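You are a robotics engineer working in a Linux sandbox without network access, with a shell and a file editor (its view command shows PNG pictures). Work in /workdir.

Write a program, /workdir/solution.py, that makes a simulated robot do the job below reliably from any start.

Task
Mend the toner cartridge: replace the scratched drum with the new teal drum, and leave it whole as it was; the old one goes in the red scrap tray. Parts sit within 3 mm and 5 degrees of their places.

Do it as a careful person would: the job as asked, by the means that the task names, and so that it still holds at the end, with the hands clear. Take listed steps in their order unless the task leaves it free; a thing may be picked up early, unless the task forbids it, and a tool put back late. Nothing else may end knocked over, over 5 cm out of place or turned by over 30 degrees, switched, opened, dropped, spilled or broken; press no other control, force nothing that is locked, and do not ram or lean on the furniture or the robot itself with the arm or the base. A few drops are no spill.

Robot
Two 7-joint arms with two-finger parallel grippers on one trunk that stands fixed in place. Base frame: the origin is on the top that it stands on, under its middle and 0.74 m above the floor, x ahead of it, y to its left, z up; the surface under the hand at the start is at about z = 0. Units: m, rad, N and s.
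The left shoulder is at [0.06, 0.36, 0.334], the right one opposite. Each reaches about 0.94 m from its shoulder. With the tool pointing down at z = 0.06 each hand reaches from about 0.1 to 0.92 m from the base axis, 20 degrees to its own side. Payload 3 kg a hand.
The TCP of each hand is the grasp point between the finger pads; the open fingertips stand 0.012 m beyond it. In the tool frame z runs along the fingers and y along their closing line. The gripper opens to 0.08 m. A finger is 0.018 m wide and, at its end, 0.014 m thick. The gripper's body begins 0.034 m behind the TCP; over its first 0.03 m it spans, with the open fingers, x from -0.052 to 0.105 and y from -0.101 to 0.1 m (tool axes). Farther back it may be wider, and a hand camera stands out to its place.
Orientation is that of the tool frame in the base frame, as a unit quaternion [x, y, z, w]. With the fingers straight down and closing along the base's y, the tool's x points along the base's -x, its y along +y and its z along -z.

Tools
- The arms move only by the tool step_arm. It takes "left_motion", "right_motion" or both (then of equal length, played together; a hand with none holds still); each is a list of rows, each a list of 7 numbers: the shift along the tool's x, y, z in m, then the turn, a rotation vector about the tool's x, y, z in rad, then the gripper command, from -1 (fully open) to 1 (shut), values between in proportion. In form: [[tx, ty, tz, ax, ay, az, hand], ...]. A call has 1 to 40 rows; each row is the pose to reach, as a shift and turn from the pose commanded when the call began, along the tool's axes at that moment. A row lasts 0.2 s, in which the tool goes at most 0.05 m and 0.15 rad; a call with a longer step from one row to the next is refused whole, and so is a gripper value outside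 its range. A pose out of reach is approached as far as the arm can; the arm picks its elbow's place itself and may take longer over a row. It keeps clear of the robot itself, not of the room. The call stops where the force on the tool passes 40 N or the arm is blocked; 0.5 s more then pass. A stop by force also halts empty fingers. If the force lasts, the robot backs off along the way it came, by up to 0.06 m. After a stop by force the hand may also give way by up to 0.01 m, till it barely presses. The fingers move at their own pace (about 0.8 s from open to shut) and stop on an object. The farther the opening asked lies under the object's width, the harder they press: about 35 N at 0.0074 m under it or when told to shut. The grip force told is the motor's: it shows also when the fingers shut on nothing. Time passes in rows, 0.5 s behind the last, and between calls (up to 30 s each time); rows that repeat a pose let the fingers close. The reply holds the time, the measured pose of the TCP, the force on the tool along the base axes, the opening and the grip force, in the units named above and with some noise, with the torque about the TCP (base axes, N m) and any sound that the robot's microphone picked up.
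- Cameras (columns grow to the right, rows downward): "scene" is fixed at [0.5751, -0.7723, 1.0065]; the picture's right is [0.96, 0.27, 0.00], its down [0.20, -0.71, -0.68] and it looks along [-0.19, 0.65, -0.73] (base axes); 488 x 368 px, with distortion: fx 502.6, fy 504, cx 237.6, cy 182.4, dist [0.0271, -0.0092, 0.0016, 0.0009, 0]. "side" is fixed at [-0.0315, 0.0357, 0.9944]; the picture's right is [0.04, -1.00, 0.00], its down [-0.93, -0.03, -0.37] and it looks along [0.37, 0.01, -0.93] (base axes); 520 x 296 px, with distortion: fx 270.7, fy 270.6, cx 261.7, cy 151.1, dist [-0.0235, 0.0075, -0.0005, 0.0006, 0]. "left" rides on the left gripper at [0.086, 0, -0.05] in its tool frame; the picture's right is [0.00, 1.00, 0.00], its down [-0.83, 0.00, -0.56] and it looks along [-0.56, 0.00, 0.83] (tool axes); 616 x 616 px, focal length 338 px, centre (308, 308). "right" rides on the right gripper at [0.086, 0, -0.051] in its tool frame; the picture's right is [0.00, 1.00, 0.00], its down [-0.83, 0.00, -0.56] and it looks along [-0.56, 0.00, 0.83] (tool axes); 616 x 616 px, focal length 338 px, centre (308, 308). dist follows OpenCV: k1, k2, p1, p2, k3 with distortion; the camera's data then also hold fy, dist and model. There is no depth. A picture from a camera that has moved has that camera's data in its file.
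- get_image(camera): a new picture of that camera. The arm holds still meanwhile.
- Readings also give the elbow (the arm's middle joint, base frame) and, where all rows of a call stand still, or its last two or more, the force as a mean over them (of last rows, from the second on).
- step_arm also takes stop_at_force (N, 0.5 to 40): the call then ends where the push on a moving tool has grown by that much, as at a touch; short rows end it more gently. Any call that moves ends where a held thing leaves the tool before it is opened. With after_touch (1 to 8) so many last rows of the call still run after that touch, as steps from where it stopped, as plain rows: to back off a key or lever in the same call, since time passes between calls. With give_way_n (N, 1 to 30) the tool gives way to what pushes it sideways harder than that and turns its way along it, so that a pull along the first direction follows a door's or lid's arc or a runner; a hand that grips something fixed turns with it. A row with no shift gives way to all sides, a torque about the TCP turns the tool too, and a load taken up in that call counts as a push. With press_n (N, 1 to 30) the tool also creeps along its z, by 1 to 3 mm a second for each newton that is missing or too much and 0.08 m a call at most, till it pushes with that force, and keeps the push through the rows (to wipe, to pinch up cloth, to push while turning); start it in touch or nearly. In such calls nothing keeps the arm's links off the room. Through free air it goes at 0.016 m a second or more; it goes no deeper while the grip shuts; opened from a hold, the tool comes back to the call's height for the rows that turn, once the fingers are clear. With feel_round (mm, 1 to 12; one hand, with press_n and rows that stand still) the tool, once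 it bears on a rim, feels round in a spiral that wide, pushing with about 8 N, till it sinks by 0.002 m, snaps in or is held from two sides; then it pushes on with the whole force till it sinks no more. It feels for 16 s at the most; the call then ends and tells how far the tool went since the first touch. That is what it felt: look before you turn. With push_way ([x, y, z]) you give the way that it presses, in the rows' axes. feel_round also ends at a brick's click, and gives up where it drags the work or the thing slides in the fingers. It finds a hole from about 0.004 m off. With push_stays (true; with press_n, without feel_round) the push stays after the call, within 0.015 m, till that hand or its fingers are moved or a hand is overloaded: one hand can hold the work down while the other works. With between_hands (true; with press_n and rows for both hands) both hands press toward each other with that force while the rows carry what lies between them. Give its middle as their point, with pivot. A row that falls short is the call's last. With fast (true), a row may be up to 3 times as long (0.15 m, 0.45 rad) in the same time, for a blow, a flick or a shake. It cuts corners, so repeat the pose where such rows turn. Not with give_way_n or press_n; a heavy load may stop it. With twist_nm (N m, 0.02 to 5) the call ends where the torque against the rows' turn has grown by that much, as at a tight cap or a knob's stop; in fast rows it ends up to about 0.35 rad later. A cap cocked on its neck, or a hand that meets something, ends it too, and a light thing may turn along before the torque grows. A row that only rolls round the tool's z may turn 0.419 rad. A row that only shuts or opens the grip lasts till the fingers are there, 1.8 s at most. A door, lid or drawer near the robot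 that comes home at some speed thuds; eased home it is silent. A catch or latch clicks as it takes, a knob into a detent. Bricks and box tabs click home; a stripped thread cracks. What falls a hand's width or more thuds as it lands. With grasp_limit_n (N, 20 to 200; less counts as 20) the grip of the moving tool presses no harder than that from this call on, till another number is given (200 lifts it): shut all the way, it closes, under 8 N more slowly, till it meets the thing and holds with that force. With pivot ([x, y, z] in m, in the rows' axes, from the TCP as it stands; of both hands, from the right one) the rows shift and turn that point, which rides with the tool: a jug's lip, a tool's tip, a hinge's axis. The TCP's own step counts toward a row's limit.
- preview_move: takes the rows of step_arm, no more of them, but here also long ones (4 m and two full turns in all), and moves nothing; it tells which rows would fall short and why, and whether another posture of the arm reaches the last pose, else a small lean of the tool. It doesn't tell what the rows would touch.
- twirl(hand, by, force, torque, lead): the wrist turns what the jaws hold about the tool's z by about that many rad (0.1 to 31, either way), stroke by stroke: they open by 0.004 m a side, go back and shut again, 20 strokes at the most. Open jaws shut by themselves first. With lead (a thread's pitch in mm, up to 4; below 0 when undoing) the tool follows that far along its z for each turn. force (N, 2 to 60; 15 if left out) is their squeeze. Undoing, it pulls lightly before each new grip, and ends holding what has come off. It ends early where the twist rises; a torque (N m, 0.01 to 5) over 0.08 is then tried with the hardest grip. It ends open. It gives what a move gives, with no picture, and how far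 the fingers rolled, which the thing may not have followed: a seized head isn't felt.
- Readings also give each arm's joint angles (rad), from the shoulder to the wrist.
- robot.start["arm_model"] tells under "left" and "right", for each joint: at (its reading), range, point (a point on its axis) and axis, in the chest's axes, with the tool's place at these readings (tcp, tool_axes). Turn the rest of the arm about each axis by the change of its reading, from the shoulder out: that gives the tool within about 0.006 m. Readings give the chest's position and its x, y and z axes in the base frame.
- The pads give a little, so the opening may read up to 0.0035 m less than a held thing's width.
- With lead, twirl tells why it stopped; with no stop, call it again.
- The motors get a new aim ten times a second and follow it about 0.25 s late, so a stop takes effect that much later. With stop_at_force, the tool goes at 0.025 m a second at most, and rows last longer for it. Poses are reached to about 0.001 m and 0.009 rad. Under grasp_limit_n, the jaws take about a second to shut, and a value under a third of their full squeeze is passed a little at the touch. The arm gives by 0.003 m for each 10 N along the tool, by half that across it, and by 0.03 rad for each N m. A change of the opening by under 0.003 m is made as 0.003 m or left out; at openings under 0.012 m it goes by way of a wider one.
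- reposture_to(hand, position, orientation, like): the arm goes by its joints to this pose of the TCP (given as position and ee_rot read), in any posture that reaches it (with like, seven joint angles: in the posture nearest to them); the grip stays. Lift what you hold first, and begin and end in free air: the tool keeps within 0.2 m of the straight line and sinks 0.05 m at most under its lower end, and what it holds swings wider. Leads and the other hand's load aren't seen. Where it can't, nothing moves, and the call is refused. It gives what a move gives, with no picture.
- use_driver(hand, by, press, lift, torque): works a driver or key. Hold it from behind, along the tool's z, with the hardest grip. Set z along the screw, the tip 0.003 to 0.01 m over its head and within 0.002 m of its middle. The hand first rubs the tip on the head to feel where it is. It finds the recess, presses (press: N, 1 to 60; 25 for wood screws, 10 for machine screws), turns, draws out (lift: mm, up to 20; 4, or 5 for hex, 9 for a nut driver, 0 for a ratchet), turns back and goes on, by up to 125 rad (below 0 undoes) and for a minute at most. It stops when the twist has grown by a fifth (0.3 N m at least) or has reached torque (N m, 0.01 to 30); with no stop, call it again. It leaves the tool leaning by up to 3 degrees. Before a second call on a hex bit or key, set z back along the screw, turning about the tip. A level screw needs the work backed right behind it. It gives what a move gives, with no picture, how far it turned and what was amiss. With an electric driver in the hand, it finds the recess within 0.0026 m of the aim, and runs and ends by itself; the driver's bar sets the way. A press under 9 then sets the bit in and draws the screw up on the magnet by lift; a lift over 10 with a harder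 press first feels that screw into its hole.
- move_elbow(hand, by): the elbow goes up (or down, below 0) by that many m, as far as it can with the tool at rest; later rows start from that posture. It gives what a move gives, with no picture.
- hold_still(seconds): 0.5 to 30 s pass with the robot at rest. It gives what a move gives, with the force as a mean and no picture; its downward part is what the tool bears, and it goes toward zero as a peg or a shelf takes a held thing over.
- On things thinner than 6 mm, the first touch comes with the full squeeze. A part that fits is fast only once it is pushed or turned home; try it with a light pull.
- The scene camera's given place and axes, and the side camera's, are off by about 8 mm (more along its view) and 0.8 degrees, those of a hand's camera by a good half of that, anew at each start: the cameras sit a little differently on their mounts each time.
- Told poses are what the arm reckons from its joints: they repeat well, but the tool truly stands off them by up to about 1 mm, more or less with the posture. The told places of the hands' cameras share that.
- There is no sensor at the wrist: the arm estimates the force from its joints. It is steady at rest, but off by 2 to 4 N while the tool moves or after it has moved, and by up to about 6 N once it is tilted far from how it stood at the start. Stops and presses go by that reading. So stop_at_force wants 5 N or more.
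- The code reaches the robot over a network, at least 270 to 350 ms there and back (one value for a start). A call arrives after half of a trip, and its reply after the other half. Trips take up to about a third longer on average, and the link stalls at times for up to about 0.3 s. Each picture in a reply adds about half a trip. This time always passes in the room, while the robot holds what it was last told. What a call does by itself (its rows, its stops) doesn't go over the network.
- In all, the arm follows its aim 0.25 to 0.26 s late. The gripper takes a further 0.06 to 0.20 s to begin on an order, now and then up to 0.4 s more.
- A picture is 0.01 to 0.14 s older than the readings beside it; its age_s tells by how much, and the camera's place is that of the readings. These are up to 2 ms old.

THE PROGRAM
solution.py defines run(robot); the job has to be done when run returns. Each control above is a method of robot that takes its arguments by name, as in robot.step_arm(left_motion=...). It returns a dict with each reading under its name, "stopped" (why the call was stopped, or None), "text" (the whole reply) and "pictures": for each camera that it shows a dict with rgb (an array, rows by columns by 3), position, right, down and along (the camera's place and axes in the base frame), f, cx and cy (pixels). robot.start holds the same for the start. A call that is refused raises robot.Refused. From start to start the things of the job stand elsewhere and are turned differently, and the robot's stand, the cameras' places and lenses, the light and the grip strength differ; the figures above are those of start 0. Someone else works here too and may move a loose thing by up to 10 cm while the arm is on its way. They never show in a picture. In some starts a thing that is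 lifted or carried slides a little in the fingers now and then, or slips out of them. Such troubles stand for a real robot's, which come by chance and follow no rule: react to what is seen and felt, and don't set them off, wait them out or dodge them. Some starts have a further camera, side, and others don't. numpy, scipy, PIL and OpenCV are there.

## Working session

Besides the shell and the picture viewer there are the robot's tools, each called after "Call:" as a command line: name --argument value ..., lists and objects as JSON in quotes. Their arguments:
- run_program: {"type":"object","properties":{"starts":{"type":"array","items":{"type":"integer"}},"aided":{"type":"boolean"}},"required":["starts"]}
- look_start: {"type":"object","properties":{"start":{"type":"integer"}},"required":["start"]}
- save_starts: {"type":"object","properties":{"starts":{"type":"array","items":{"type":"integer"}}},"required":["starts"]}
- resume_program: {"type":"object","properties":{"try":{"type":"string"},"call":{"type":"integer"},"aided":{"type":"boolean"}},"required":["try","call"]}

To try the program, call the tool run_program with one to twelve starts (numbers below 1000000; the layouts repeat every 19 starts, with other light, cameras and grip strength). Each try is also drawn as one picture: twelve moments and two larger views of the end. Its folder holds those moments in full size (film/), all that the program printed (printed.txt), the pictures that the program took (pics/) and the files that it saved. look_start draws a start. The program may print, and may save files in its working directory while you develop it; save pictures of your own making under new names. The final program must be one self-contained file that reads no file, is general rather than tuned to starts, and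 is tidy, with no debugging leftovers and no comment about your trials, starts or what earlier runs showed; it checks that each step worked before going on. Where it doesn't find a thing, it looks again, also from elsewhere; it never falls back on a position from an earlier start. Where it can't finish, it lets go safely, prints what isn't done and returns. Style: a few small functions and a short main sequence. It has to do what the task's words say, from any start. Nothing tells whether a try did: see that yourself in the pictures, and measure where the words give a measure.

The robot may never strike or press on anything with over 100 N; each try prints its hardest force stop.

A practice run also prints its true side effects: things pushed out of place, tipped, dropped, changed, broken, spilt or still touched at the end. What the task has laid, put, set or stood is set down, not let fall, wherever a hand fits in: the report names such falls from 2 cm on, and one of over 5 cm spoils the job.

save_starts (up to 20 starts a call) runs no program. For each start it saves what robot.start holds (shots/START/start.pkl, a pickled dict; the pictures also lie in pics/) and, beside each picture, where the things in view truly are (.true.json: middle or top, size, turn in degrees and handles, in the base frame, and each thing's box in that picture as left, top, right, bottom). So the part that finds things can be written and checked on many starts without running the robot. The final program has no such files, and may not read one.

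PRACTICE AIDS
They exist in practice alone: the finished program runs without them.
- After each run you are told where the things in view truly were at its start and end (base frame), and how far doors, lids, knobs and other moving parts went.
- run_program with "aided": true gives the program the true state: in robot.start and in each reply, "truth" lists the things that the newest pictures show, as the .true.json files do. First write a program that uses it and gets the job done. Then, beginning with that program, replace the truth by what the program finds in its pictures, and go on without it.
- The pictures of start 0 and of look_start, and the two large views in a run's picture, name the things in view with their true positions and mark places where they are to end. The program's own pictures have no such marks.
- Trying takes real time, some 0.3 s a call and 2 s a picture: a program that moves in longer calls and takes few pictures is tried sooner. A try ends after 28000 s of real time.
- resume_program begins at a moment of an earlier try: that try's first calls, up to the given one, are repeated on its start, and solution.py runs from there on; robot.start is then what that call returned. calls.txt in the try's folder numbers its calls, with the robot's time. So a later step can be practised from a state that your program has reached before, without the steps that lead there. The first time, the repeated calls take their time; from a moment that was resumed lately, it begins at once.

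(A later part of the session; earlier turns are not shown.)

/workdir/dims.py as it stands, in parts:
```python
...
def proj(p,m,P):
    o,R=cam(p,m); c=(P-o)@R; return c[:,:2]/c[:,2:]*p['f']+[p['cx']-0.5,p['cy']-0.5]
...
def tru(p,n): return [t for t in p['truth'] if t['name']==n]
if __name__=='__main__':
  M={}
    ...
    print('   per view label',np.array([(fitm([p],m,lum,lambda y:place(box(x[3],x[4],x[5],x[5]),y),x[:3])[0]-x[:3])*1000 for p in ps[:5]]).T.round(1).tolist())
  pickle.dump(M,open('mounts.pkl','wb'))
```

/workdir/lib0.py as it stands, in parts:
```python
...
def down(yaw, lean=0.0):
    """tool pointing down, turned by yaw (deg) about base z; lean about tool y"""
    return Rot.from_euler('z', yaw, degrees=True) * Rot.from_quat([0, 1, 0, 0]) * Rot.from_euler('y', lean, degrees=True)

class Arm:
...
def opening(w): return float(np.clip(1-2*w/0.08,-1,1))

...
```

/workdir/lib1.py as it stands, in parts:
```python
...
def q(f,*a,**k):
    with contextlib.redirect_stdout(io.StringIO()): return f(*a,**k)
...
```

View /workdir/view/m.png

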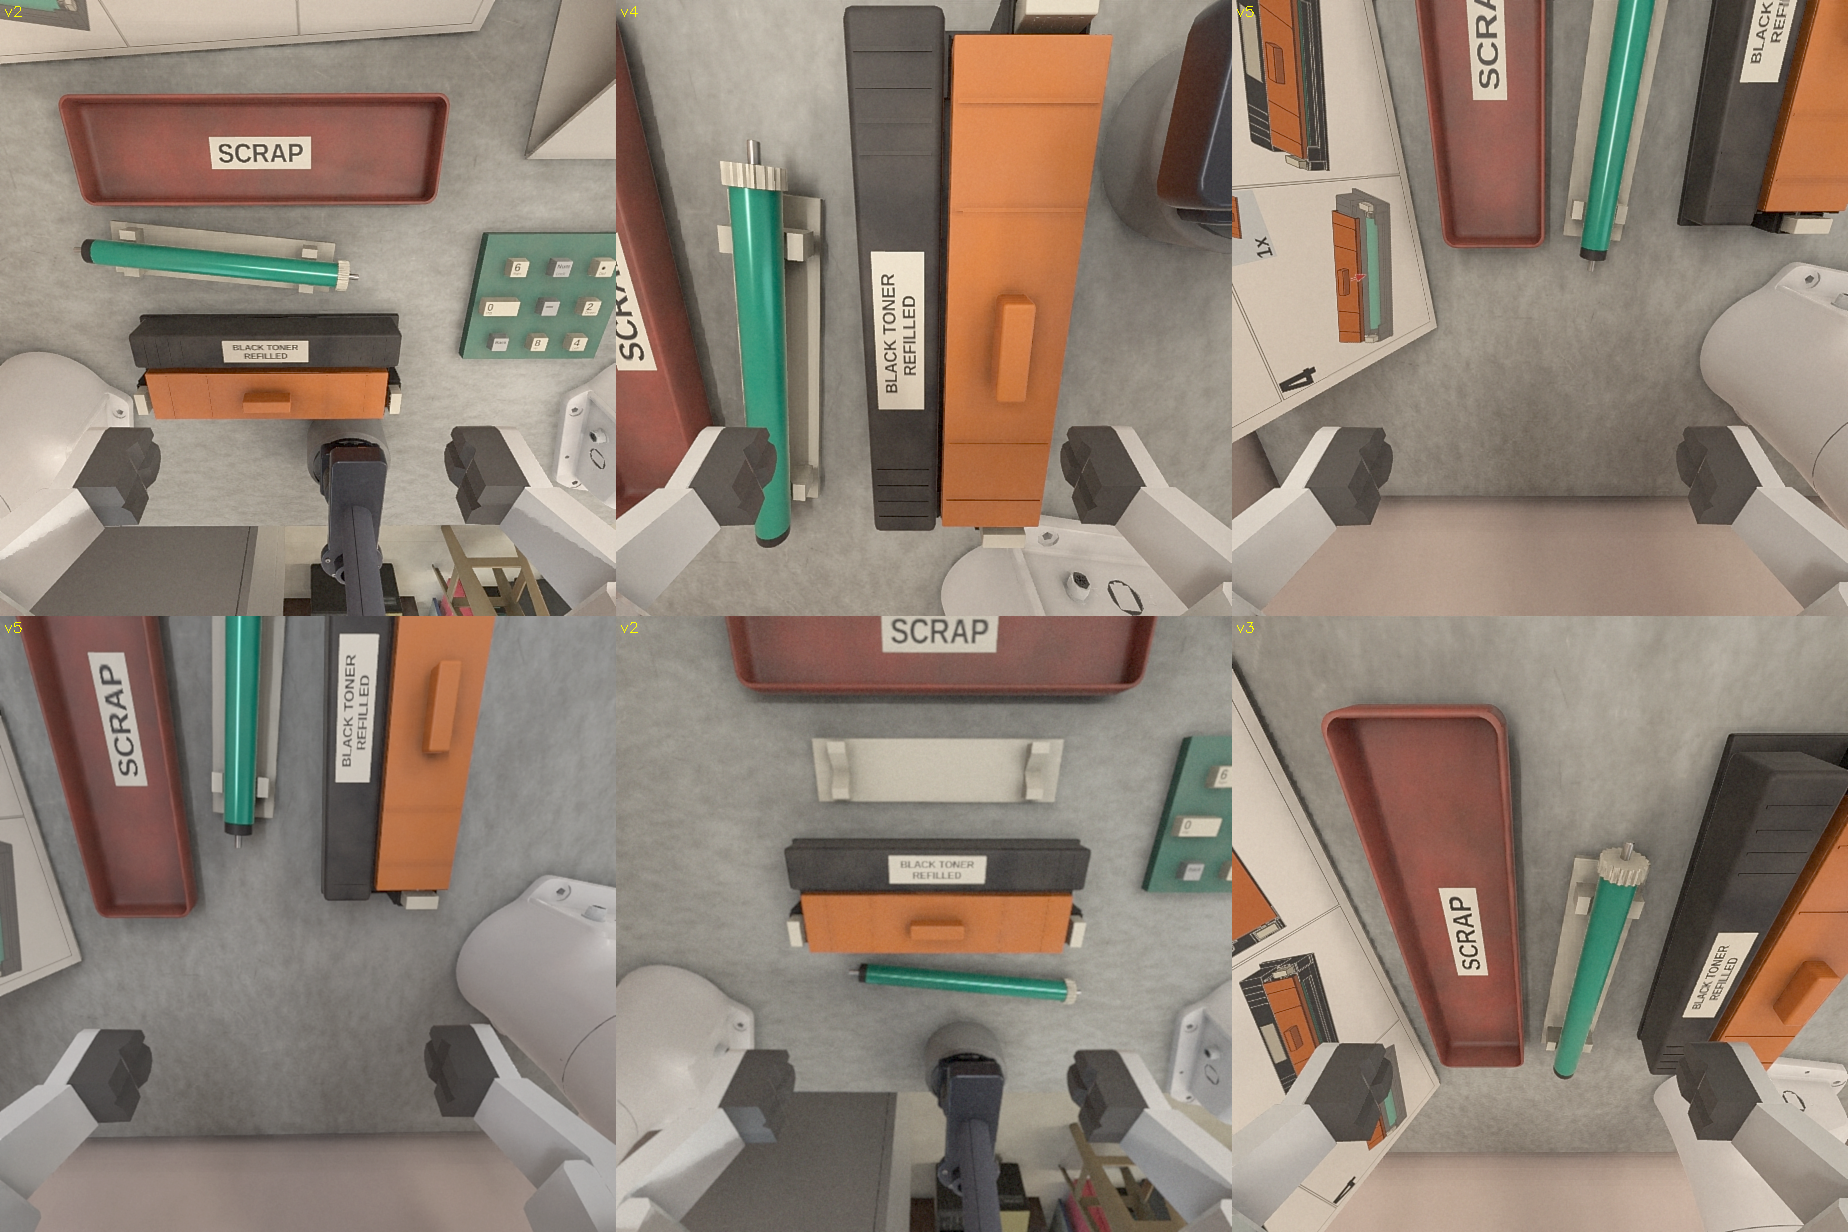

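```bash
cd /workdir; cat > ex18.py <<'E'
def run(robot):
    L = Arm(robot, 'left'); R = Arm(robot, 'right')
    q(R.go,[0.22,0.05,0.16],down(90),g=opening(0.04))
    def ok(p,lean,yaw=90):
        rows=R.rows([(np.array(p)+[0.0,0,0.1],down(yaw,lean),R.g),(p,down(yaw,lean),R.g)],step=0.03,turn=0.3)
        t=robot.preview_move(right_motion=rows)['text']
        return t
    seen={}
    def scan(name,x,z,lean,ys):
        s=''
        for y in ys:
            t=ok([x,y,z],lean); import re
            key=re.sub(r'[-\d.]+','#',t)[:170]
            if key not in seen: seen[key]=chr(ord('a')+len(seen)); print(seen[key],t[:300])
            s+=seen[key]
        print(name,x,z,lean,ys[0],ys[-1],s)
    ys=np.round(np.arange(-0.07,0.0901,0.01),3)
    for lean in (0,-12,12): scan('cap',0.098,0.056,lean,ys)
    for lean in (0,25): scan('drum13',0.117,0.019,lean,ys)
    scan('drum',0.098,0.041,0,ys)
    for lean in (0,-15): scan('capl',0.198,0.056,lean,np.round(np.arange(0.25,0.3301,0.01),3)); scan('capl',0.098,0.056,lean,np.round(np.arange(0.19,0.2701,0.01),3))
E
cat lib0.py lib1.py ex18.py > solution.py
```

```text
(no output)
```

Call:
resume_program --try "runs/021_start1" --call 14 --aided true

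```text
start 1: the program ran to its end; ended at 75 s after 139 calls; force stops 0; side effects: none; picture: runs/022_start1/film.png
truly, at the start (base frame, m): new teal drum middle [0.242, 0.133, 0.026], turned -96.0 degrees; bearing cap middle [0.098, 0.223, 0.046], turned -90.0 degrees; bearing cap middle [0.098, -0.043, 0.046], turned -90.0 degrees; drum guard middle [0.107, 0.09, 0.057], turned -90.0 degrees; scratched drum middle [0.098, 0.09, 0.034], turned -90.0 degrees; tray top [0.338, 0.09, 0.004], turned -90.0 degrees; cartridge leaflet middle [0.511, 0.126, 0.133], turned -87.0 degrees; red scrap tray middle [0.338, 0.09, 0.015], turned -90.0 degrees
truly, at the end (base frame, m): new teal drum middle [0.242, 0.133, 0.026], turned -96.0 degrees; bearing cap middle [0.098, 0.223, 0.046], turned -90.0 degrees; bearing cap middle [0.098, -0.043, 0.046], turned -90.0 degrees; drum guard middle [0.107, 0.09, 0.057], turned -90.0 degrees; scratched drum middle [0.098, 0.09, 0.034], turned -90.0 degrees; tray top [0.338, 0.09, 0.004], turned -90.0 degrees; refilled toner cartridge middle [0.127, 0.09, 0.025], turned -90.0 degrees; drum cradle middle [0.242, 0.133, 0.012], turned -96.0 degrees; red scrap tray middle [0.338, 0.09, 0.015], turned -90.0 degrees; zero key cap middle [0.192, -0.15, 0.014], turned -90.0 degrees; six key cap middle [0.234, -0.158, 0.014], turned -90.0 degrees; back key cap middle [0.15, -0.158, 0.014], turned -90.0 degrees; lock key cap middle [0.234, -0.2, 0.014], turned -90.0 degrees; minus key cap middle [0.192, -0.2, 0.014], turned -90.0 degrees; key drying rack middle [0.196, -0.2, 0.007], turned -90.0 degrees; eight key cap middle [0.15, -0.2, 0.014], turned -90.0 degrees
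 the robot's body; short by 0.003 m and 0.0 rad; another posture of the arm reaches the last pose)
cap 0.098 0.056 0 -0.07 0.09 aaabcdddddcbeefaa
g right hand would fall short: row 6, 7 (row 6: joint 4 at its end (1 is at the shoulder); short by 0.007 m and 0.017 rad; another posture of the arm reaches the last pose)
h right hand would fall short: row 9 (row 9: the arm would meet the robot's body; short by 0.025 m and 0.0 rad; another posture of the arm reaches the last pose)
i right hand would fall short: row 9, 10 (row 9: the arm would meet the robot's body; short by 0.024 m and 0.0 rad; another posture of the arm reaches the last pose)
j right hand would fall short: row 8, 9 (row 8: the arm would meet the robot's body; short by 0.018 m and 0.0 rad; no clear posture reaches the last pose from here; it does with the tool turned by [-0.192, 0.175, 0.035] rad about the base axes)
cap 0.098 0.056 -12 -0.07 0.09 ghiajcdddddcbheii
cap 0.098 0.056 12 -0.07 0.09 aabcdddddcjaaaaaa
drum13 0.117 0.019 0 -0.07 0.09 aaajjjjjjjjjaaaaa
drum13 0.117 0.019 25 -0.07 0.09 bjcccccjjjaaaaaaa
k right hand would fall short: row 5, 6, 7, 8, 9 (row 5: the arm would meet the robot's body; short by 0.003 m and 0.0 rad; no clear posture reaches the last pose from here; it does with the tool turned by [-0.367, 0.367, 0.0] rad about the base axes)
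drum 0.098 0.041 0 -0.07 0.09 aabbddkkkdcbhhaaa
l right hand would fall short: row 10, 11, 12, 13 (row 10: the arm would meet the other arm; short by 0.014 m and 0.0 rad; no clear posture reaches the last pose from here)
m right hand would fall short: row 9, 10, 11, 12, 13 (row 9: the arm would meet the other arm; short by 0.017 m and 0.0 rad; no clear posture reaches the last pose from here)
n right hand would fall short: row 9, 10, 11, 12, 13, 14 (row 9: the arm would meet the other arm; short by 0.009 m and 0.0 rad; no clear posture reaches the last pose from here)
capl 0.198 0.056 0 0.25 0.33 cccclmmnn
o right hand would fall short: row 7, 8, 9, 10, 11 (row 7: the arm would meet the other arm; short by 0.005 m and 0.0 rad; another posture of the arm reaches the last pose)
p right hand would fall short: row 7, 8, 9, 10, 11 (row 7: the arm would meet the other arm; short by 0.012 m and 0.0 rad; no clear posture reaches the last pose from here; it does with the tool turned by [0.192, 0.192, 0.0] rad about the base axes)
capl 0.098 0.056 0 0.19 0.27 aopppnnnn
capl 0.198 0.056 -15 0.25 0.33 ajccccmmm
capl 0.098 0.056 -15 0.19 0.27 aaajjjmmm
```

```bash
cd /workdir; head -6 runs/022_start1/printed.txt | cut -c1-260
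```

```text
a every row is in reach
b right hand would fall short: row 10 (row 10: the arm would meet the robot's body; short by 0.01 m and 0.0 rad; no clear posture reaches the last pose from here; it does with the tool turned by [0.0, 0.262, 0.0] rad about the base axes)
c right hand would fall short: row 7, 8, 9 (row 7: the arm would meet the robot's body; short by 0.013 m and 0.0 rad; no clear posture reaches the last pose from here; it does with the tool turned by [0.0, 0.262, 0.0] rad about the base axes)
d right hand would fall short: row 6, 7, 8, 9 (row 6: the arm would meet the robot's body; short by 0.016 m and 0.0 rad; no clear posture reaches the last pose from here; it does with the tool turned by [0.0, 0.262, 0.0] rad about the base axes)
e right hand would fall short: row 6, 7, 8, 9 (row 6: the arm would meet the robot's body; short by 0.004 m and 0.0 rad; another posture of the arm reaches the last pose)
f right hand would fall short: row 5, 6, 7, 8, 9 (row 5: the arm would meet the robot's body; short by 0.003 m and 0.0 rad; another posture of the arm reaches the last pose)
```

```bash
cd /workdir; cat > orth.py <<'E'
from dims import *
M=pickle.load(open('mounts.pkl','rb'))
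def ortho(p,m,z=0,res=0.001,b=(-0.15,0.55,-0.35,0.65)):
    xs=np.arange(b[1],b[0],-res); ys=np.arange(b[3],b[2],-res); Y,X=np.meshgrid(ys,xs)
    uv=proj(p,m,np.stack([X.ravel(),Y.ravel(),np.full(X.size,z)],1)).reshape(*X.shape,2).astype(np.float32)
    im=cv2.remap(p['rgb'],uv[...,0],uv[...,1],cv2.INTER_LINEAR)[...,::-1].copy(); im=(255*(im/255.)**0.7).astype(np.uint8)
    for x in np.arange(-0.1,0.55,0.1): r=int((b[1]-x)/res); cv2.line(im,(0,r),(2000,r),(0,255,255),1); cv2.putText(im,f'{x:.1f}',(2,r-2),0,0.4,(0,255,255))
    for y in np.arange(-0.3,0.65,0.1): c=int((b[3]-y)/res); cv2.line(im,(c,0),(c,2000),(0,255,255),1); cv2.putText(im,f'{y:.1f}',(c+2,12),0,0.4,(0,255,255))
    return im
if __name__=='__main__':
    L=[(10,'v5'),(13,'v2'),(1,'v5'),(13,'v1')]
    ims=[ortho(ld(f'runs/021_start{s}/{v}'),M[s],res=0.0012) for s,v in L]
    cv2.imwrite('view/m.png',np.vstack([np.hstack(ims[:2]),np.hstack(ims[2:])]))
E
python3 orth.py
```

```text
(no output)
```

View /workdir/view/m.png

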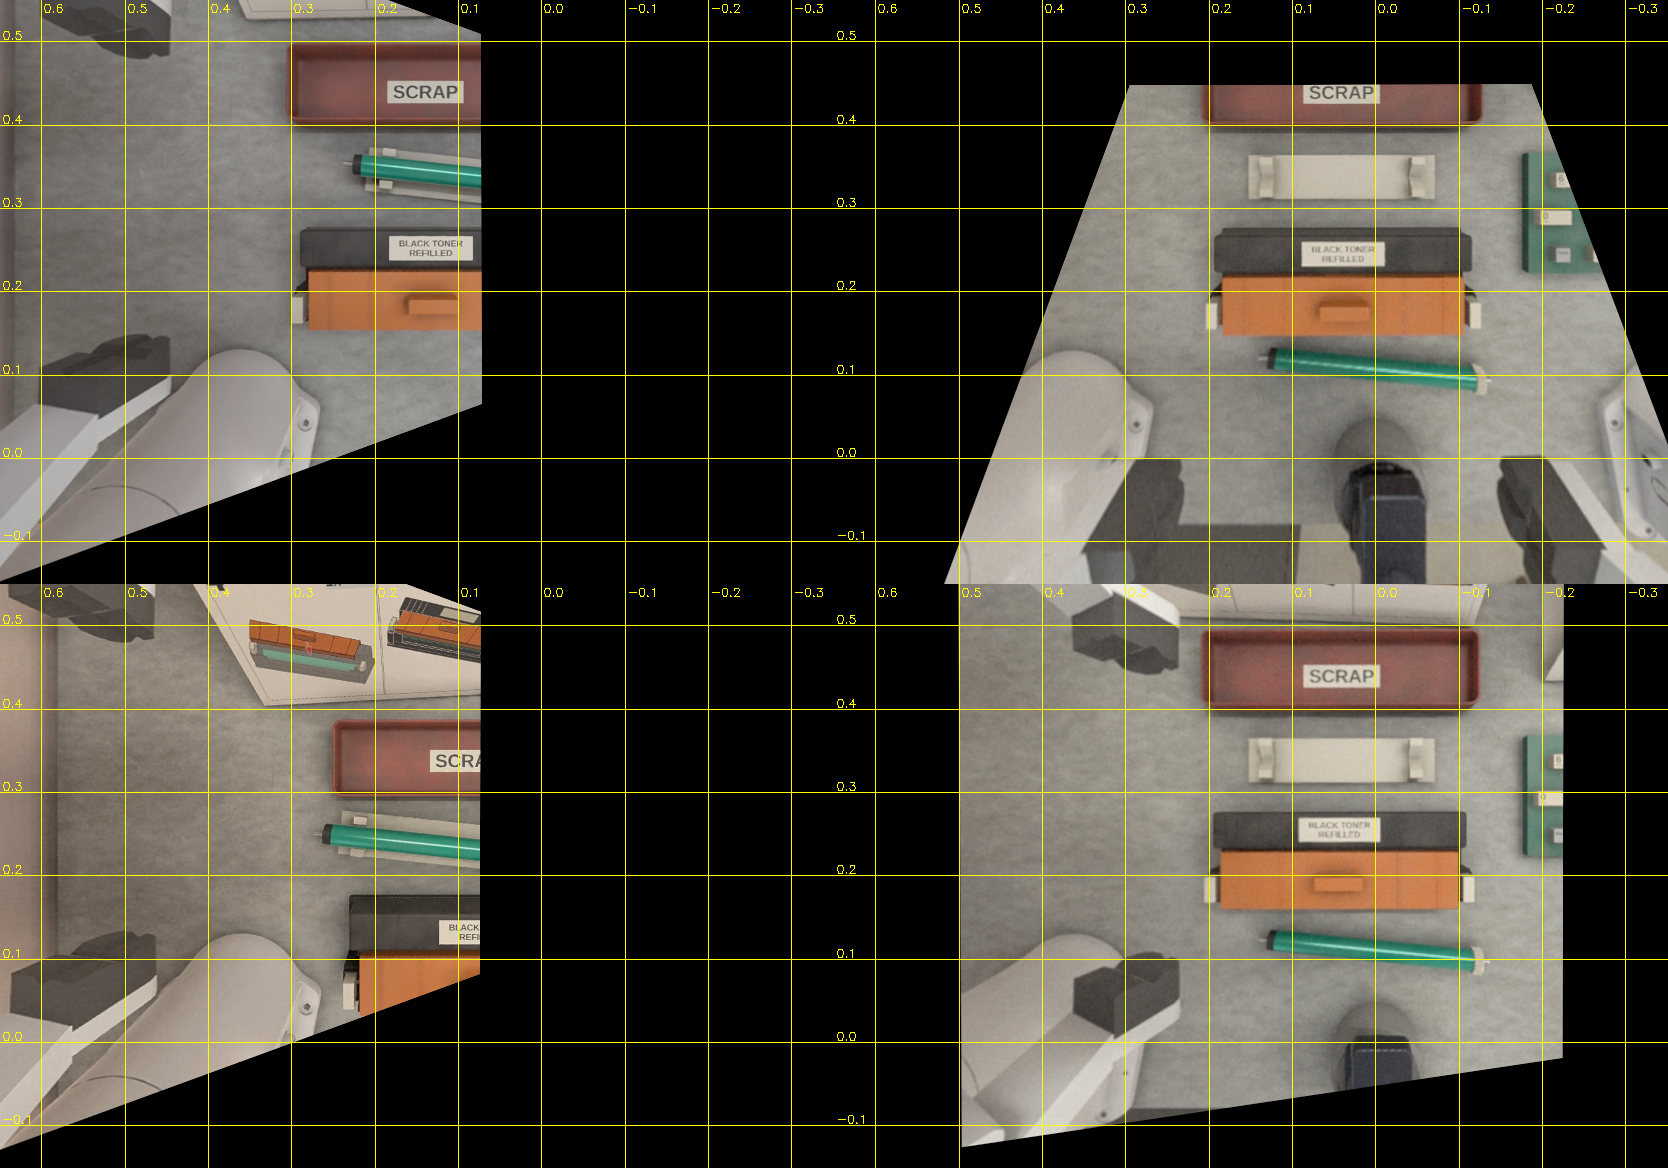

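```bash
cd /workdir && ls && cat lib0.py lib1.py && cat ex18.py
```

```text
arms_data.pkl
cal.py
col.py
coll.py
dims.py
ex1.py
ex10.py
ex11.py
ex12.py
ex13.py
ex14.py
ex15.py
ex16.py
ex17.py
ex18.py
ex2.py
ex3.py
ex4.py
ex5.py
ex6.py
ex7.py
ex8.py
ex9.py
fitg.py
geo.py
kin.py
lib0.py
lib1.py
mont.py
mounts.pkl
opt.py
opt2.py
opt3.py
orth.py
ov.py
pics
runs
shots
solution.py
start0
summ.py
view
import numpy as np, cv2, json, pickle
from scipy.spatial.transform import Rotation as Rot

def down(yaw, lean=0.0):
    """tool pointing down, turned by yaw (deg) about base z; lean about tool y"""
    return Rot.from_euler('z', yaw, degrees=True) * Rot.from_quat([0, 1, 0, 0]) * Rot.from_euler('y', lean, degrees=True)

class Arm:
    def __init__(s, robot, side):
        s.r, s.side = robot, side
        s.take(robot.start); s.sync(); s.g = 1 - 2*s.opening/0.08
        s.g=float(np.clip(s.g,-1,1))
        if s.last[side+'_grasp_force']>3: s.g=1.0
    def take(s, rep):
        s.last = rep
        s.p = np.array(rep[s.side+'_position']); s.R = Rot.from_quat(rep[s.side+'_ee_rot'])
        s.opening = rep[s.side+'_opening']; s.F = np.array(rep[s.side+'_force'])
    def sync(s):
        s.cp, s.cR = s.p.copy(), s.R
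    def rows(s, way, step=0.04, turn=0.13):
        rows = []; p0, R0 = s.cp, s.cR
        for p, R, g in way:
            p = np.array(p, float)
            dr = (R0.inv()*R).as_rotvec()
            n = max(1, int(np.ceil(max(np.linalg.norm(p-p0)/step, np.linalg.norm(dr)/turn))))
            for k in range(1, n+1):
                pk = p0+(p-p0)*k/n; Rk = R0*Rot.from_rotvec(dr*k/n)
                rows.append([*s.cR.inv().apply(pk-s.cp), *(s.cR.inv()*Rk).as_rotvec(), g])
            p0, R0 = p, R
        return [[float(v) for v in r] for r in rows]
    def go(s, p=None, R=None, g=None, step=0.04, hold=0, **kw):
        p = s.cp if p is None else np.array(p, float); R = s.cR if R is None else R
        if g is not None: s.g = g
        rows = s.rows([(p, R, s.g)], step); rows += [rows[-1]]*hold
        rep = s.r.step_arm(**{s.side+'_motion': rows}, **kw)
        s.take(rep); s.cp, s.cR = p, R
        if rep['stopped'] or np.linalg.norm(s.p-p) > 0.006: s.sync()
        print(s.side, 'go', np.round(p, 4), '->', s.p, 'F', s.F, 'open', s.opening, 'gf', rep[s.side+'_grasp_force'], 'rot err', np.round((R.inv()*s.R).as_rotvec(),3), 'stopped', rep['stopped'], [l for l in rep['text'].split('\n') if not l.startswith(('left_','right_','chest','time','left joints','right joints','stops so','stopped in'))])
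        return rep
    def pic(s, name, cam=None):
        rep = s.r.get_image(camera=cam or s.side)
        p = rep['pictures'][cam or s.side]
        cv2.imwrite(f'{name}.png', p['rgb'][:, :, ::-1])
        d = dict(p); d['tcp']=rep.get(s.side+'_position'); d['quat']=rep.get(s.side+'_ee_rot'); d['truth']=rep.get('truth')
        pickle.dump(d, open(f'{name}.pkl', 'wb'))
        return p
def opening(w): return float(np.clip(1-2*w/0.08,-1,1))

def tr(A,names=('drum guard','bearing cap','scratched drum','refilled toner cartridge')):
    print('      ',' | '.join(f"{t['name'].split()[-1][:4]} {t['centre']} {t['yaw']} {t['tilt']}" for t in A.last.get('truth',[]) if t['name'] in names))
def pull(A,n,d=0.002):
    for k in range(n):
        rep=A.go(A.cp+[0,0,d],hold=2); tr(A); print('       other',rep['left_force'],rep['right_force'])
import numpy as np
from scipy.spatial.transform import Rotation as Rot
from scipy.optimize import least_squares, minimize
# Franka frames; reading -> franka angles
def fq(q): return np.array([q[0],q[1],q[2],-q[3],q[4],np.pi-q[5],q[6]])
A=[0,0,0,0.0825,-0.0825,0,0.088];D=[0.334,0,0.316,0,0.384,0,0];AL=np.array([0,-1,1,1,-1,1,1])*np.pi/2
def frames(side,q):
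    T=np.eye(4);T[:3,3]=[0.06,0.36 if side=='left' else -0.36,0];T[1,1]=-1 if side=='left' else 1;out=[T]
    for a,d,al,t in zip(A,D,AL,fq(q)):
        c,s,ca,sa=np.cos(t),np.sin(t),np.cos(al),np.sin(al)
        T=T@np.array([[c,-s,0,a],[s*ca,c*ca,-sa,-d*sa],[s*sa,c*sa,ca,d*ca],[0,0,0,1]]);out.append(T)
    out.append(T@np.array([[-1,0,0,0],[0,-1,0,0],[0,0,1,0.207],[0,0,0,1]]))
    out.append(out[-1]@np.diag([1,-1 if side=='left' else 1,1,1]))
    return out
def seg(a,b,r,n): return [[*(np.array(a)+(np.array(b)-a)*t),r] for t in np.linspace(0,1,n)]
SP={0:seg([0,0,0.03],[0,0,0.12],0.07,3)+[[-0.08,0,0.04,0.075]],
1:seg([0,0,-0.18],[0,-0.03,-0.06],0.06,3)+seg([0,-0.02,0],[0,-0.075,0],0.06,2),
2:seg([0,0,0.02],[0,0,0.075],0.06,2)+seg([0,-0.07,0.03],[0,-0.18,0],0.06,3),
3:seg([0,0,-0.1],[0.04,0.03,-0.04],0.058,2)+seg([0.0825,0.02,0],[0.0825,0.06,0],0.055,2),
4:seg([0,0,0.02],[0,0,0.06],0.055,2)+seg([-0.04,0.04,0.03],[-0.0825,0.1,0],0.058,2),
5:seg([0,0,-0.25],[0,0.02,-0.19],0.058,2)+seg([0,0.075,-0.14],[0,0.095,-0.06],0.033,3)+seg([0,0.04,0],[0,0.08,0],0.05,2),
6:[[0,0,0,0.05]]+seg([0.088,0.055,0],[0.088,-0.02,0],0.047,3),
7:seg([0,0,0.06],[0,0,0.09],0.044,2),
8:[[0,-0.06,-0.125,0.028]]+seg([0,-0.075,-0.06],[0,0.075,-0.06],0.027,7)+seg([0,-0.072,-0.085],[0,0.072,-0.085],0.031,6)+[[0.095,0,-0.063,0.02],[0.06,0,-0.085,0.018],[0.035,0,-0.105,0.015],[-0.04,0,-0.06,0.014],[-0.04,0,-0.09,0.014]]+seg([0,0,0],[0,0,-0.03],0.016,3)}
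SP={k:np.array(v,float) for k,v in SP.items()}
LINK=np.concatenate([[k]*len(v) for k,v in SP.items()]);RAD=np.concatenate([v[:,3] for v in SP.values()])
def spheres(F): return np.concatenate([SP[k][:,:3]@F[k][:3,:3].T+F[k][:3,3] for k in SP])
POST=np.array(seg([-0.01,0,0.12],[-0.11,0,0.7],0.022,25)+seg([-0.1,0,0.1],[0.042,0,0.1],0.022,10)+[[-0.01,0,0.03,0.05]])
def gap(a,ra,b,rb): return np.linalg.norm(a[:,None]-b[None],axis=2)-ra[:,None]-rb[None]
RG=np.array([[-2.86234, 2.86234], [-1.72788, 1.72788], [-2.86234, 2.86234], [0.10472, 3.03687], [-2.86234, 2.86234], [-0.57596, 3.12414], [-3.64774, 2.07694]])
def post(Ar,q,p,lift=0.1):
    T=frames(Ar.side,q)[9]; R=Rot.from_matrix(T[:3,:3])
    rep=Ar.r.reposture_to(hand=Ar.side,position=[float(p[0]),float(p[1]),float(p[2]+lift)],orientation=[float(v) for v in R.as_quat()],like=[float(v) for v in q])
    Ar.take(rep); Ar.cp=np.array(p)+[0,0,lift]; Ar.cR=R; print('post',Ar.side,Ar.p,rep[Ar.side+'_joint angles'],rep['stopped'],rep['time'])
def holdon(Ar,q,tip,n=28):
    T=frames(Ar.side,q)[9]; p=np.array(tip)-T[:3,2]*0.012
    post(Ar,q,p,0.12); Ar.go(p+[0,0,0.02],g=1); Ar.go(p-[0,0,0.005],stop_at_force=6)
    Ar.go(hold=8,press_n=n,push_way=[float(v) for v in Ar.cR.inv().apply([0,0,-1])],push_stays=True); Ar.sync(); print(Ar.last[Ar.side+'_joint angles'])
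def ori(q,side): return Rot.from_matrix(frames(side,q)[9][:3,:3])
def clr(rep):
    a,b=spheres(frames('left',rep['left_joint angles'])),spheres(frames('right',rep['right_joint angles']))
    print('   clearance',round(gap(a,RAD,b,RAD).min(),3),rep['left_joint angles'],rep['right_joint angles'])
def hold2(Ar,R,tip,n=28):
    p=np.array(tip)-R.apply([0,0,0.012])
    Ar.go(p+[0.15,0,0.15],R,g=1); clr(Ar.last); Ar.go(p+[0.02,0,0.03]); clr(Ar.last); Ar.go(p+[0,0,0.015]); Ar.go(p-[0,0,0.005],stop_at_force=6)
    Ar.go(hold=8,press_n=n,push_way=[float(v) for v in Ar.cR.inv().apply([0,0,-1])],push_stays=True); Ar.sync(); clr(Ar.last)
import io,contextlib
def q(f,*a,**k):
    with contextlib.redirect_stdout(io.StringIO()): return f(*a,**k)
def snd(rep): return [l for l in rep['text'].split('\n') if 'heard' in l]
def truth(A,name): return [t for t in A.last.get('truth',[]) if t['name']==name]
def run(robot):
    L = Arm(robot, 'left'); R = Arm(robot, 'right')
    q(R.go,[0.22,0.05,0.16],down(90),g=opening(0.04))
    def ok(p,lean,yaw=90):
        rows=R.rows([(np.array(p)+[0.0,0,0.1],down(yaw,lean),R.g),(p,down(yaw,lean),R.g)],step=0.03,turn=0.3)
        t=robot.preview_move(right_motion=rows)['text']
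        return t
    seen={}
    def scan(name,x,z,lean,ys):
        s=''
        for y in ys:
            t=ok([x,y,z],lean); import re
            key=re.sub(r'[-\d.]+','#',t)[:170]
            if key not in seen: seen[key]=chr(ord('a')+len(seen)); print(seen[key],t[:300])
            s+=seen[key]
        print(name,x,z,lean,ys[0],ys[-1],s)
    ys=np.round(np.arange(-0.07,0.0901,0.01),3)
    for lean in (0,-12,12): scan('cap',0.098,0.056,lean,ys)
    for lean in (0,25): scan('drum13',0.117,0.019,lean,ys)
    scan('drum',0.098,0.041,0,ys)
    for lean in (0,-15): scan('capl',0.198,0.056,lean,np.round(np.arange(0.25,0.3301,0.01),3)); scan('capl',0.098,0.056,lean,np.round(np.arange(0.19,0.2701,0.01),3))
```

```bash
cd /workdir && cat cal.py dims.py col.py orth.py
```

```text
import numpy as np, cv2, pickle, sys, time, itertools
from scipy.spatial.transform import Rotation as Rot
from scipy.optimize import least_squares
from geo import ld
np.set_printoptions(precision=2,suppress=True,linewidth=200)
def cam(p,m):
    R=np.array([p['right'],p['down'],p['along']]).T
    return np.array(p['position'])+R@m[:3], R@Rot.from_rotvec(m[3:6]).as_matrix()
def feats(p):
    g=cv2.cvtColor(p['rgb'],cv2.COLOR_RGB2GRAY)
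    k,d=cv2.SIFT_create(3000,contrastThreshold=0.012).detectAndCompute(g,None)
    uv=np.array([x.pt for x in k]); return uv,d
def calib(ps,off=0.5,usef=False,verbose=False):
    F=[feats(p) for p in ps]; pairs=[]
    for i,j in itertools.combinations(range(len(ps)),2):
        ms=[a for a,b in cv2.BFMatcher().knnMatch(F[i][1],F[j][1],k=2) if a.distance<0.75*b.distance]
        a=F[i][0][[m.queryIdx for m in ms]]; b=F[j][0][[m.trainIdx for m in ms]]
        k=np.linalg.norm(a-b,axis=1)>4
        pairs.append([i,j,a[k],b[k]])
    def rays(p,uv,m):
        o,R=cam(p,m); d=np.c_[(uv+off-[p['cx'],p['cy']])/(p['f']*(1+(m[6] if usef else 0))),np.ones(len(uv))]@R.T; return o,d/np.linalg.norm(d,axis=1)[:,None]
    def one(m,i,j,a,b):
        o1,d1=rays(ps[i],a,m); o2,d2=rays(ps[j],b,m); t=o2-o1; t/=np.linalg.norm(t)
        n1,n2=np.cross(t,d1),np.cross(t,d2)
        return 340*(n1*d2).sum(1)/np.sqrt((n1**2+n2**2).sum(1))
    def res(m): return np.concatenate([one(m,*q) for q in pairs]+[m[:3]/0.01,m[3:6]/0.02,m[6:]/0.02])
    m=np.zeros(7 if usef else 6)
    for s in (6,2,0.5): m=least_squares(res,m,loss='cauchy',f_scale=s,x_scale=0.01).x
    r=res(m); 
    if verbose: print([(q[0],q[1],int((abs(one(m,*q))<1).sum())) for q in pairs])
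    return m,(abs(r)<1).sum(),np.median(abs(r[abs(r)<2]))
if __name__=='__main__':
  for s in (0,1,2,5,10,12,13,6):
    ps=[ld(f'runs/021_start{s}/v{i}') for i in range(6)]
    print(s,{k:v for k,v in ps[0].items() if k in('f','fy','cx','cy','dist','model')},ps[0]['rgb'].shape)
    for sel,uf in (((0,1,2,3,4,5),True),((0,1,2,3,4,5),False),((0,1,2,3),False)):
        t=time.time(); m,n,e=calib([ps[i] for i in sel],usef=uf,verbose=s==0); print('   ',m*1000,n,round(e,2),round(time.time()-t,1))
from cal import *
from scipy.ndimage import map_coordinates, gaussian_filter1d
def proj(p,m,P):
    o,R=cam(p,m); c=(P-o)@R; return c[:,:2]/c[:,2:]*p['f']+[p['cx']-0.5,p['cy']-0.5]
def box(a,b,z0,z1): return np.array([[i*a/2,j*b/2,z] for i in(-1,1) for j in(-1,1) for z in(z0,z1)])
def tube(r,y0,y1,z): t=np.linspace(0,2*np.pi,24,endpoint=False); return np.array([[r*np.cos(a),y,z+r*np.sin(a)] for a in t for y in(y0,y1)])
def place(V,x): return V@Rot.from_euler('z',x[2]).as_matrix().T+[x[0],x[1],0]
def samples(p,m,W):
    uv=proj(p,m,W); h=cv2.convexHull(uv.astype(np.float32),returnPoints=False).ravel(); A=[];N=[]
    for a,b in zip(h,np.roll(h,-1)):
        d=uv[b]-uv[a]; L=np.linalg.norm(d)
        if L<1: continue
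        n=int(min(40,L/2+1))
        for t in (np.arange(n)+0.5)/n:
            w=np.zeros(len(W)); w[a]+=1-t; w[b]+=t; A.append(w); N.append([d[1]/L,-d[0]/L])
    return np.array(A),np.array(N)
def edges(cue,uv,N,reach):
    t=np.arange(-reach-2,reach+2.01,0.25); P=uv[:,None]+t[:,None]*N[:,None]
    pr=map_coordinates(cue,[P[...,1],P[...,0]],order=1,cval=np.nan)
    g=-gaussian_filter1d(pr,3,order=1,axis=1)[:,8:-8]; g=np.nan_to_num(g); k=g.argmax(1); s=g.max(1)
    ok=(s>0.35*np.percentile(s,75))&(k>0)&(k<g.shape[1]-1)
    return uv+t[8:-8][k][:,None]*N,ok
def fitm(ps,m,cuef,model,x,reaches=(6,3,2)):
    cues=[cuef(p['rgb'].astype(float)) for p in ps]
    for reach in reaches:
        D=[]
        for p,c in zip(ps,cues):
            W=model(x); A,N=samples(p,m,W); T,ok=edges(c,proj(p,m,A@W),N,reach); D.append((p,A[ok],N[ok],T[ok]))
        f=lambda x: np.concatenate([((proj(p,m,A@model(x))-T)*N).sum(1) for p,A,N,T in D])
        r=least_squares(f,x,loss='cauchy',f_scale=0.4,x_scale=0.01); x=r.x
    return x,np.median(abs(r.fun))
lum=lambda i:i.mean(2); orange=lambda i:i[...,0]-i[...,2]; teal=lambda i:i[...,1]-i[...,0]
def tru(p,n): return [t for t in p['truth'] if t['name']==n]
if __name__=='__main__':
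  M={}
  for s in (0,1,2,5,10,12,13,6):
    ps=[ld(f'runs/021_start{s}/v{i}') for i in range(6)]
    m,n,e=calib(ps); M[s]=m
    g=tru(ps[4],'drum guard')[0]['centre']; X,Y=g[0]-0.009,g[1]; d=tru(ps[1],'new teal drum')[0]
    x,e=fitm(ps[:5],m,lum,lambda x:place(box(x[3],x[4],x[5],x[5]),x),np.array([X+0.057,Y,0,0.026,0.09,0.05]),(10,5,3,2))
    print(s,'label',(x-[X,Y,0,0,0,0])*1000,round(e,2))
    x2,e=fitm(ps[:5],m,orange,lambda x:place(box(x[3],x[4],0.043,x[5]),x),np.array([X+0.009,Y,0,0.058,0.244,0.057]))
    print('   guard',(x2-[X,Y,0,0,0,0])*1000,round(e,2))
    a=np.radians(d['yaw']+90)
    x3,e=fitm([ps[i] for i in(1,3,4)],m,teal,lambda x:place(tube(x[3],-x[4]/2,x[4]/2,x[5]),x),np.array([*d['centre'][:2],a,0.012,0.232,d['centre'][2]]),(8,4,2))
    print('   drum',(x3-[*d['centre'][:2],a,0,0,0])*1000,round(e,2))
    print('   per view label',np.array([(fitm([p],m,lum,lambda y:place(box(x[3],x[4],x[5],x[5]),y),x[:3])[0]-x[:3])*1000 for p in ps[:5]]).T.round(1).tolist())
  pickle.dump(M,open('mounts.pkl','wb'))
from dims import *
M=pickle.load(open('mounts.pkl','rb'))
def st(p,m,P):
    uv=np.round(proj(p,m,np.array(P))).astype(int); h=cv2.cvtColor(p['rgb'],cv2.COLOR_RGB2HSV_FULL)[uv[:,1],uv[:,0]].astype(float); h[:,0]=(h[:,0]*360/256+60)%360-60
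    return '/'.join(f'{a:.0f}..{b:.0f}' for a,b in np.percentile(h,[10,90],axis=0).T)
for s,m in M.items():
    p=ld(f'runs/021_start{s}/v1'); g=tru(p,'drum guard')[0]['centre']; X,Y=g[0]-0.009,g[1]; d=tru(p,'new teal drum')[0]; a=np.radians(d['yaw']+90)
    G=lambda x,y,z,w,l,a=0: place(np.array([[i,j,z] for i in np.linspace(-w,w,7) for j in np.linspace(-l,l,15)]),[x,y,a])
    print(s,'guard',st(p,m,G(g[0],Y,0.053,0.025,0.1)),'teal',st(p,m,G(*d['centre'],0.009,0.1,a)),'tray',st(p,m,G(X+0.24,Y-0.09,0.004,0.035,0.035)),'rack',st(p,m,G(X+0.098,Y-0.226,0.012,0.06,0.002)),'table',st(p,m,G(0.26,Y+0.27,0,0.04,0.05)),'hop',st(p,m,G(X+0.061,Y-0.08,0.05,0.01,0.03)),'lab',st(p,m,G(X+0.061,Y,0.05,0.01,0.04)))
from dims import *
M=pickle.load(open('mounts.pkl','rb'))
def ortho(p,m,z=0,res=0.001,b=(-0.15,0.55,-0.35,0.65)):
    xs=np.arange(b[1],b[0],-res); ys=np.arange(b[3],b[2],-res); Y,X=np.meshgrid(ys,xs)
    uv=proj(p,m,np.stack([X.ravel(),Y.ravel(),np.full(X.size,z)],1)).reshape(*X.shape,2).astype(np.float32)
    im=cv2.remap(p['rgb'],uv[...,0],uv[...,1],cv2.INTER_LINEAR)[...,::-1].copy(); im=(255*(im/255.)**0.7).astype(np.uint8)
    for x in np.arange(-0.1,0.55,0.1): r=int((b[1]-x)/res); cv2.line(im,(0,r),(2000,r),(0,255,255),1); cv2.putText(im,f'{x:.1f}',(2,r-2),0,0.4,(0,255,255))
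    for y in np.arange(-0.3,0.65,0.1): c=int((b[3]-y)/res); cv2.line(im,(c,0),(c,2000),(0,255,255),1); cv2.putText(im,f'{y:.1f}',(c+2,12),0,0.4,(0,255,255))
    return im
if __name__=='__main__':
    L=[(10,'v5'),(13,'v2'),(1,'v5'),(13,'v1')]
    ims=[ortho(ld(f'runs/021_start{s}/{v}'),M[s],res=0.0012) for s,v in L]
    cv2.imwrite('view/m.png',np.vstack([np.hstack(ims[:2]),np.hstack(ims[2:])]))
```

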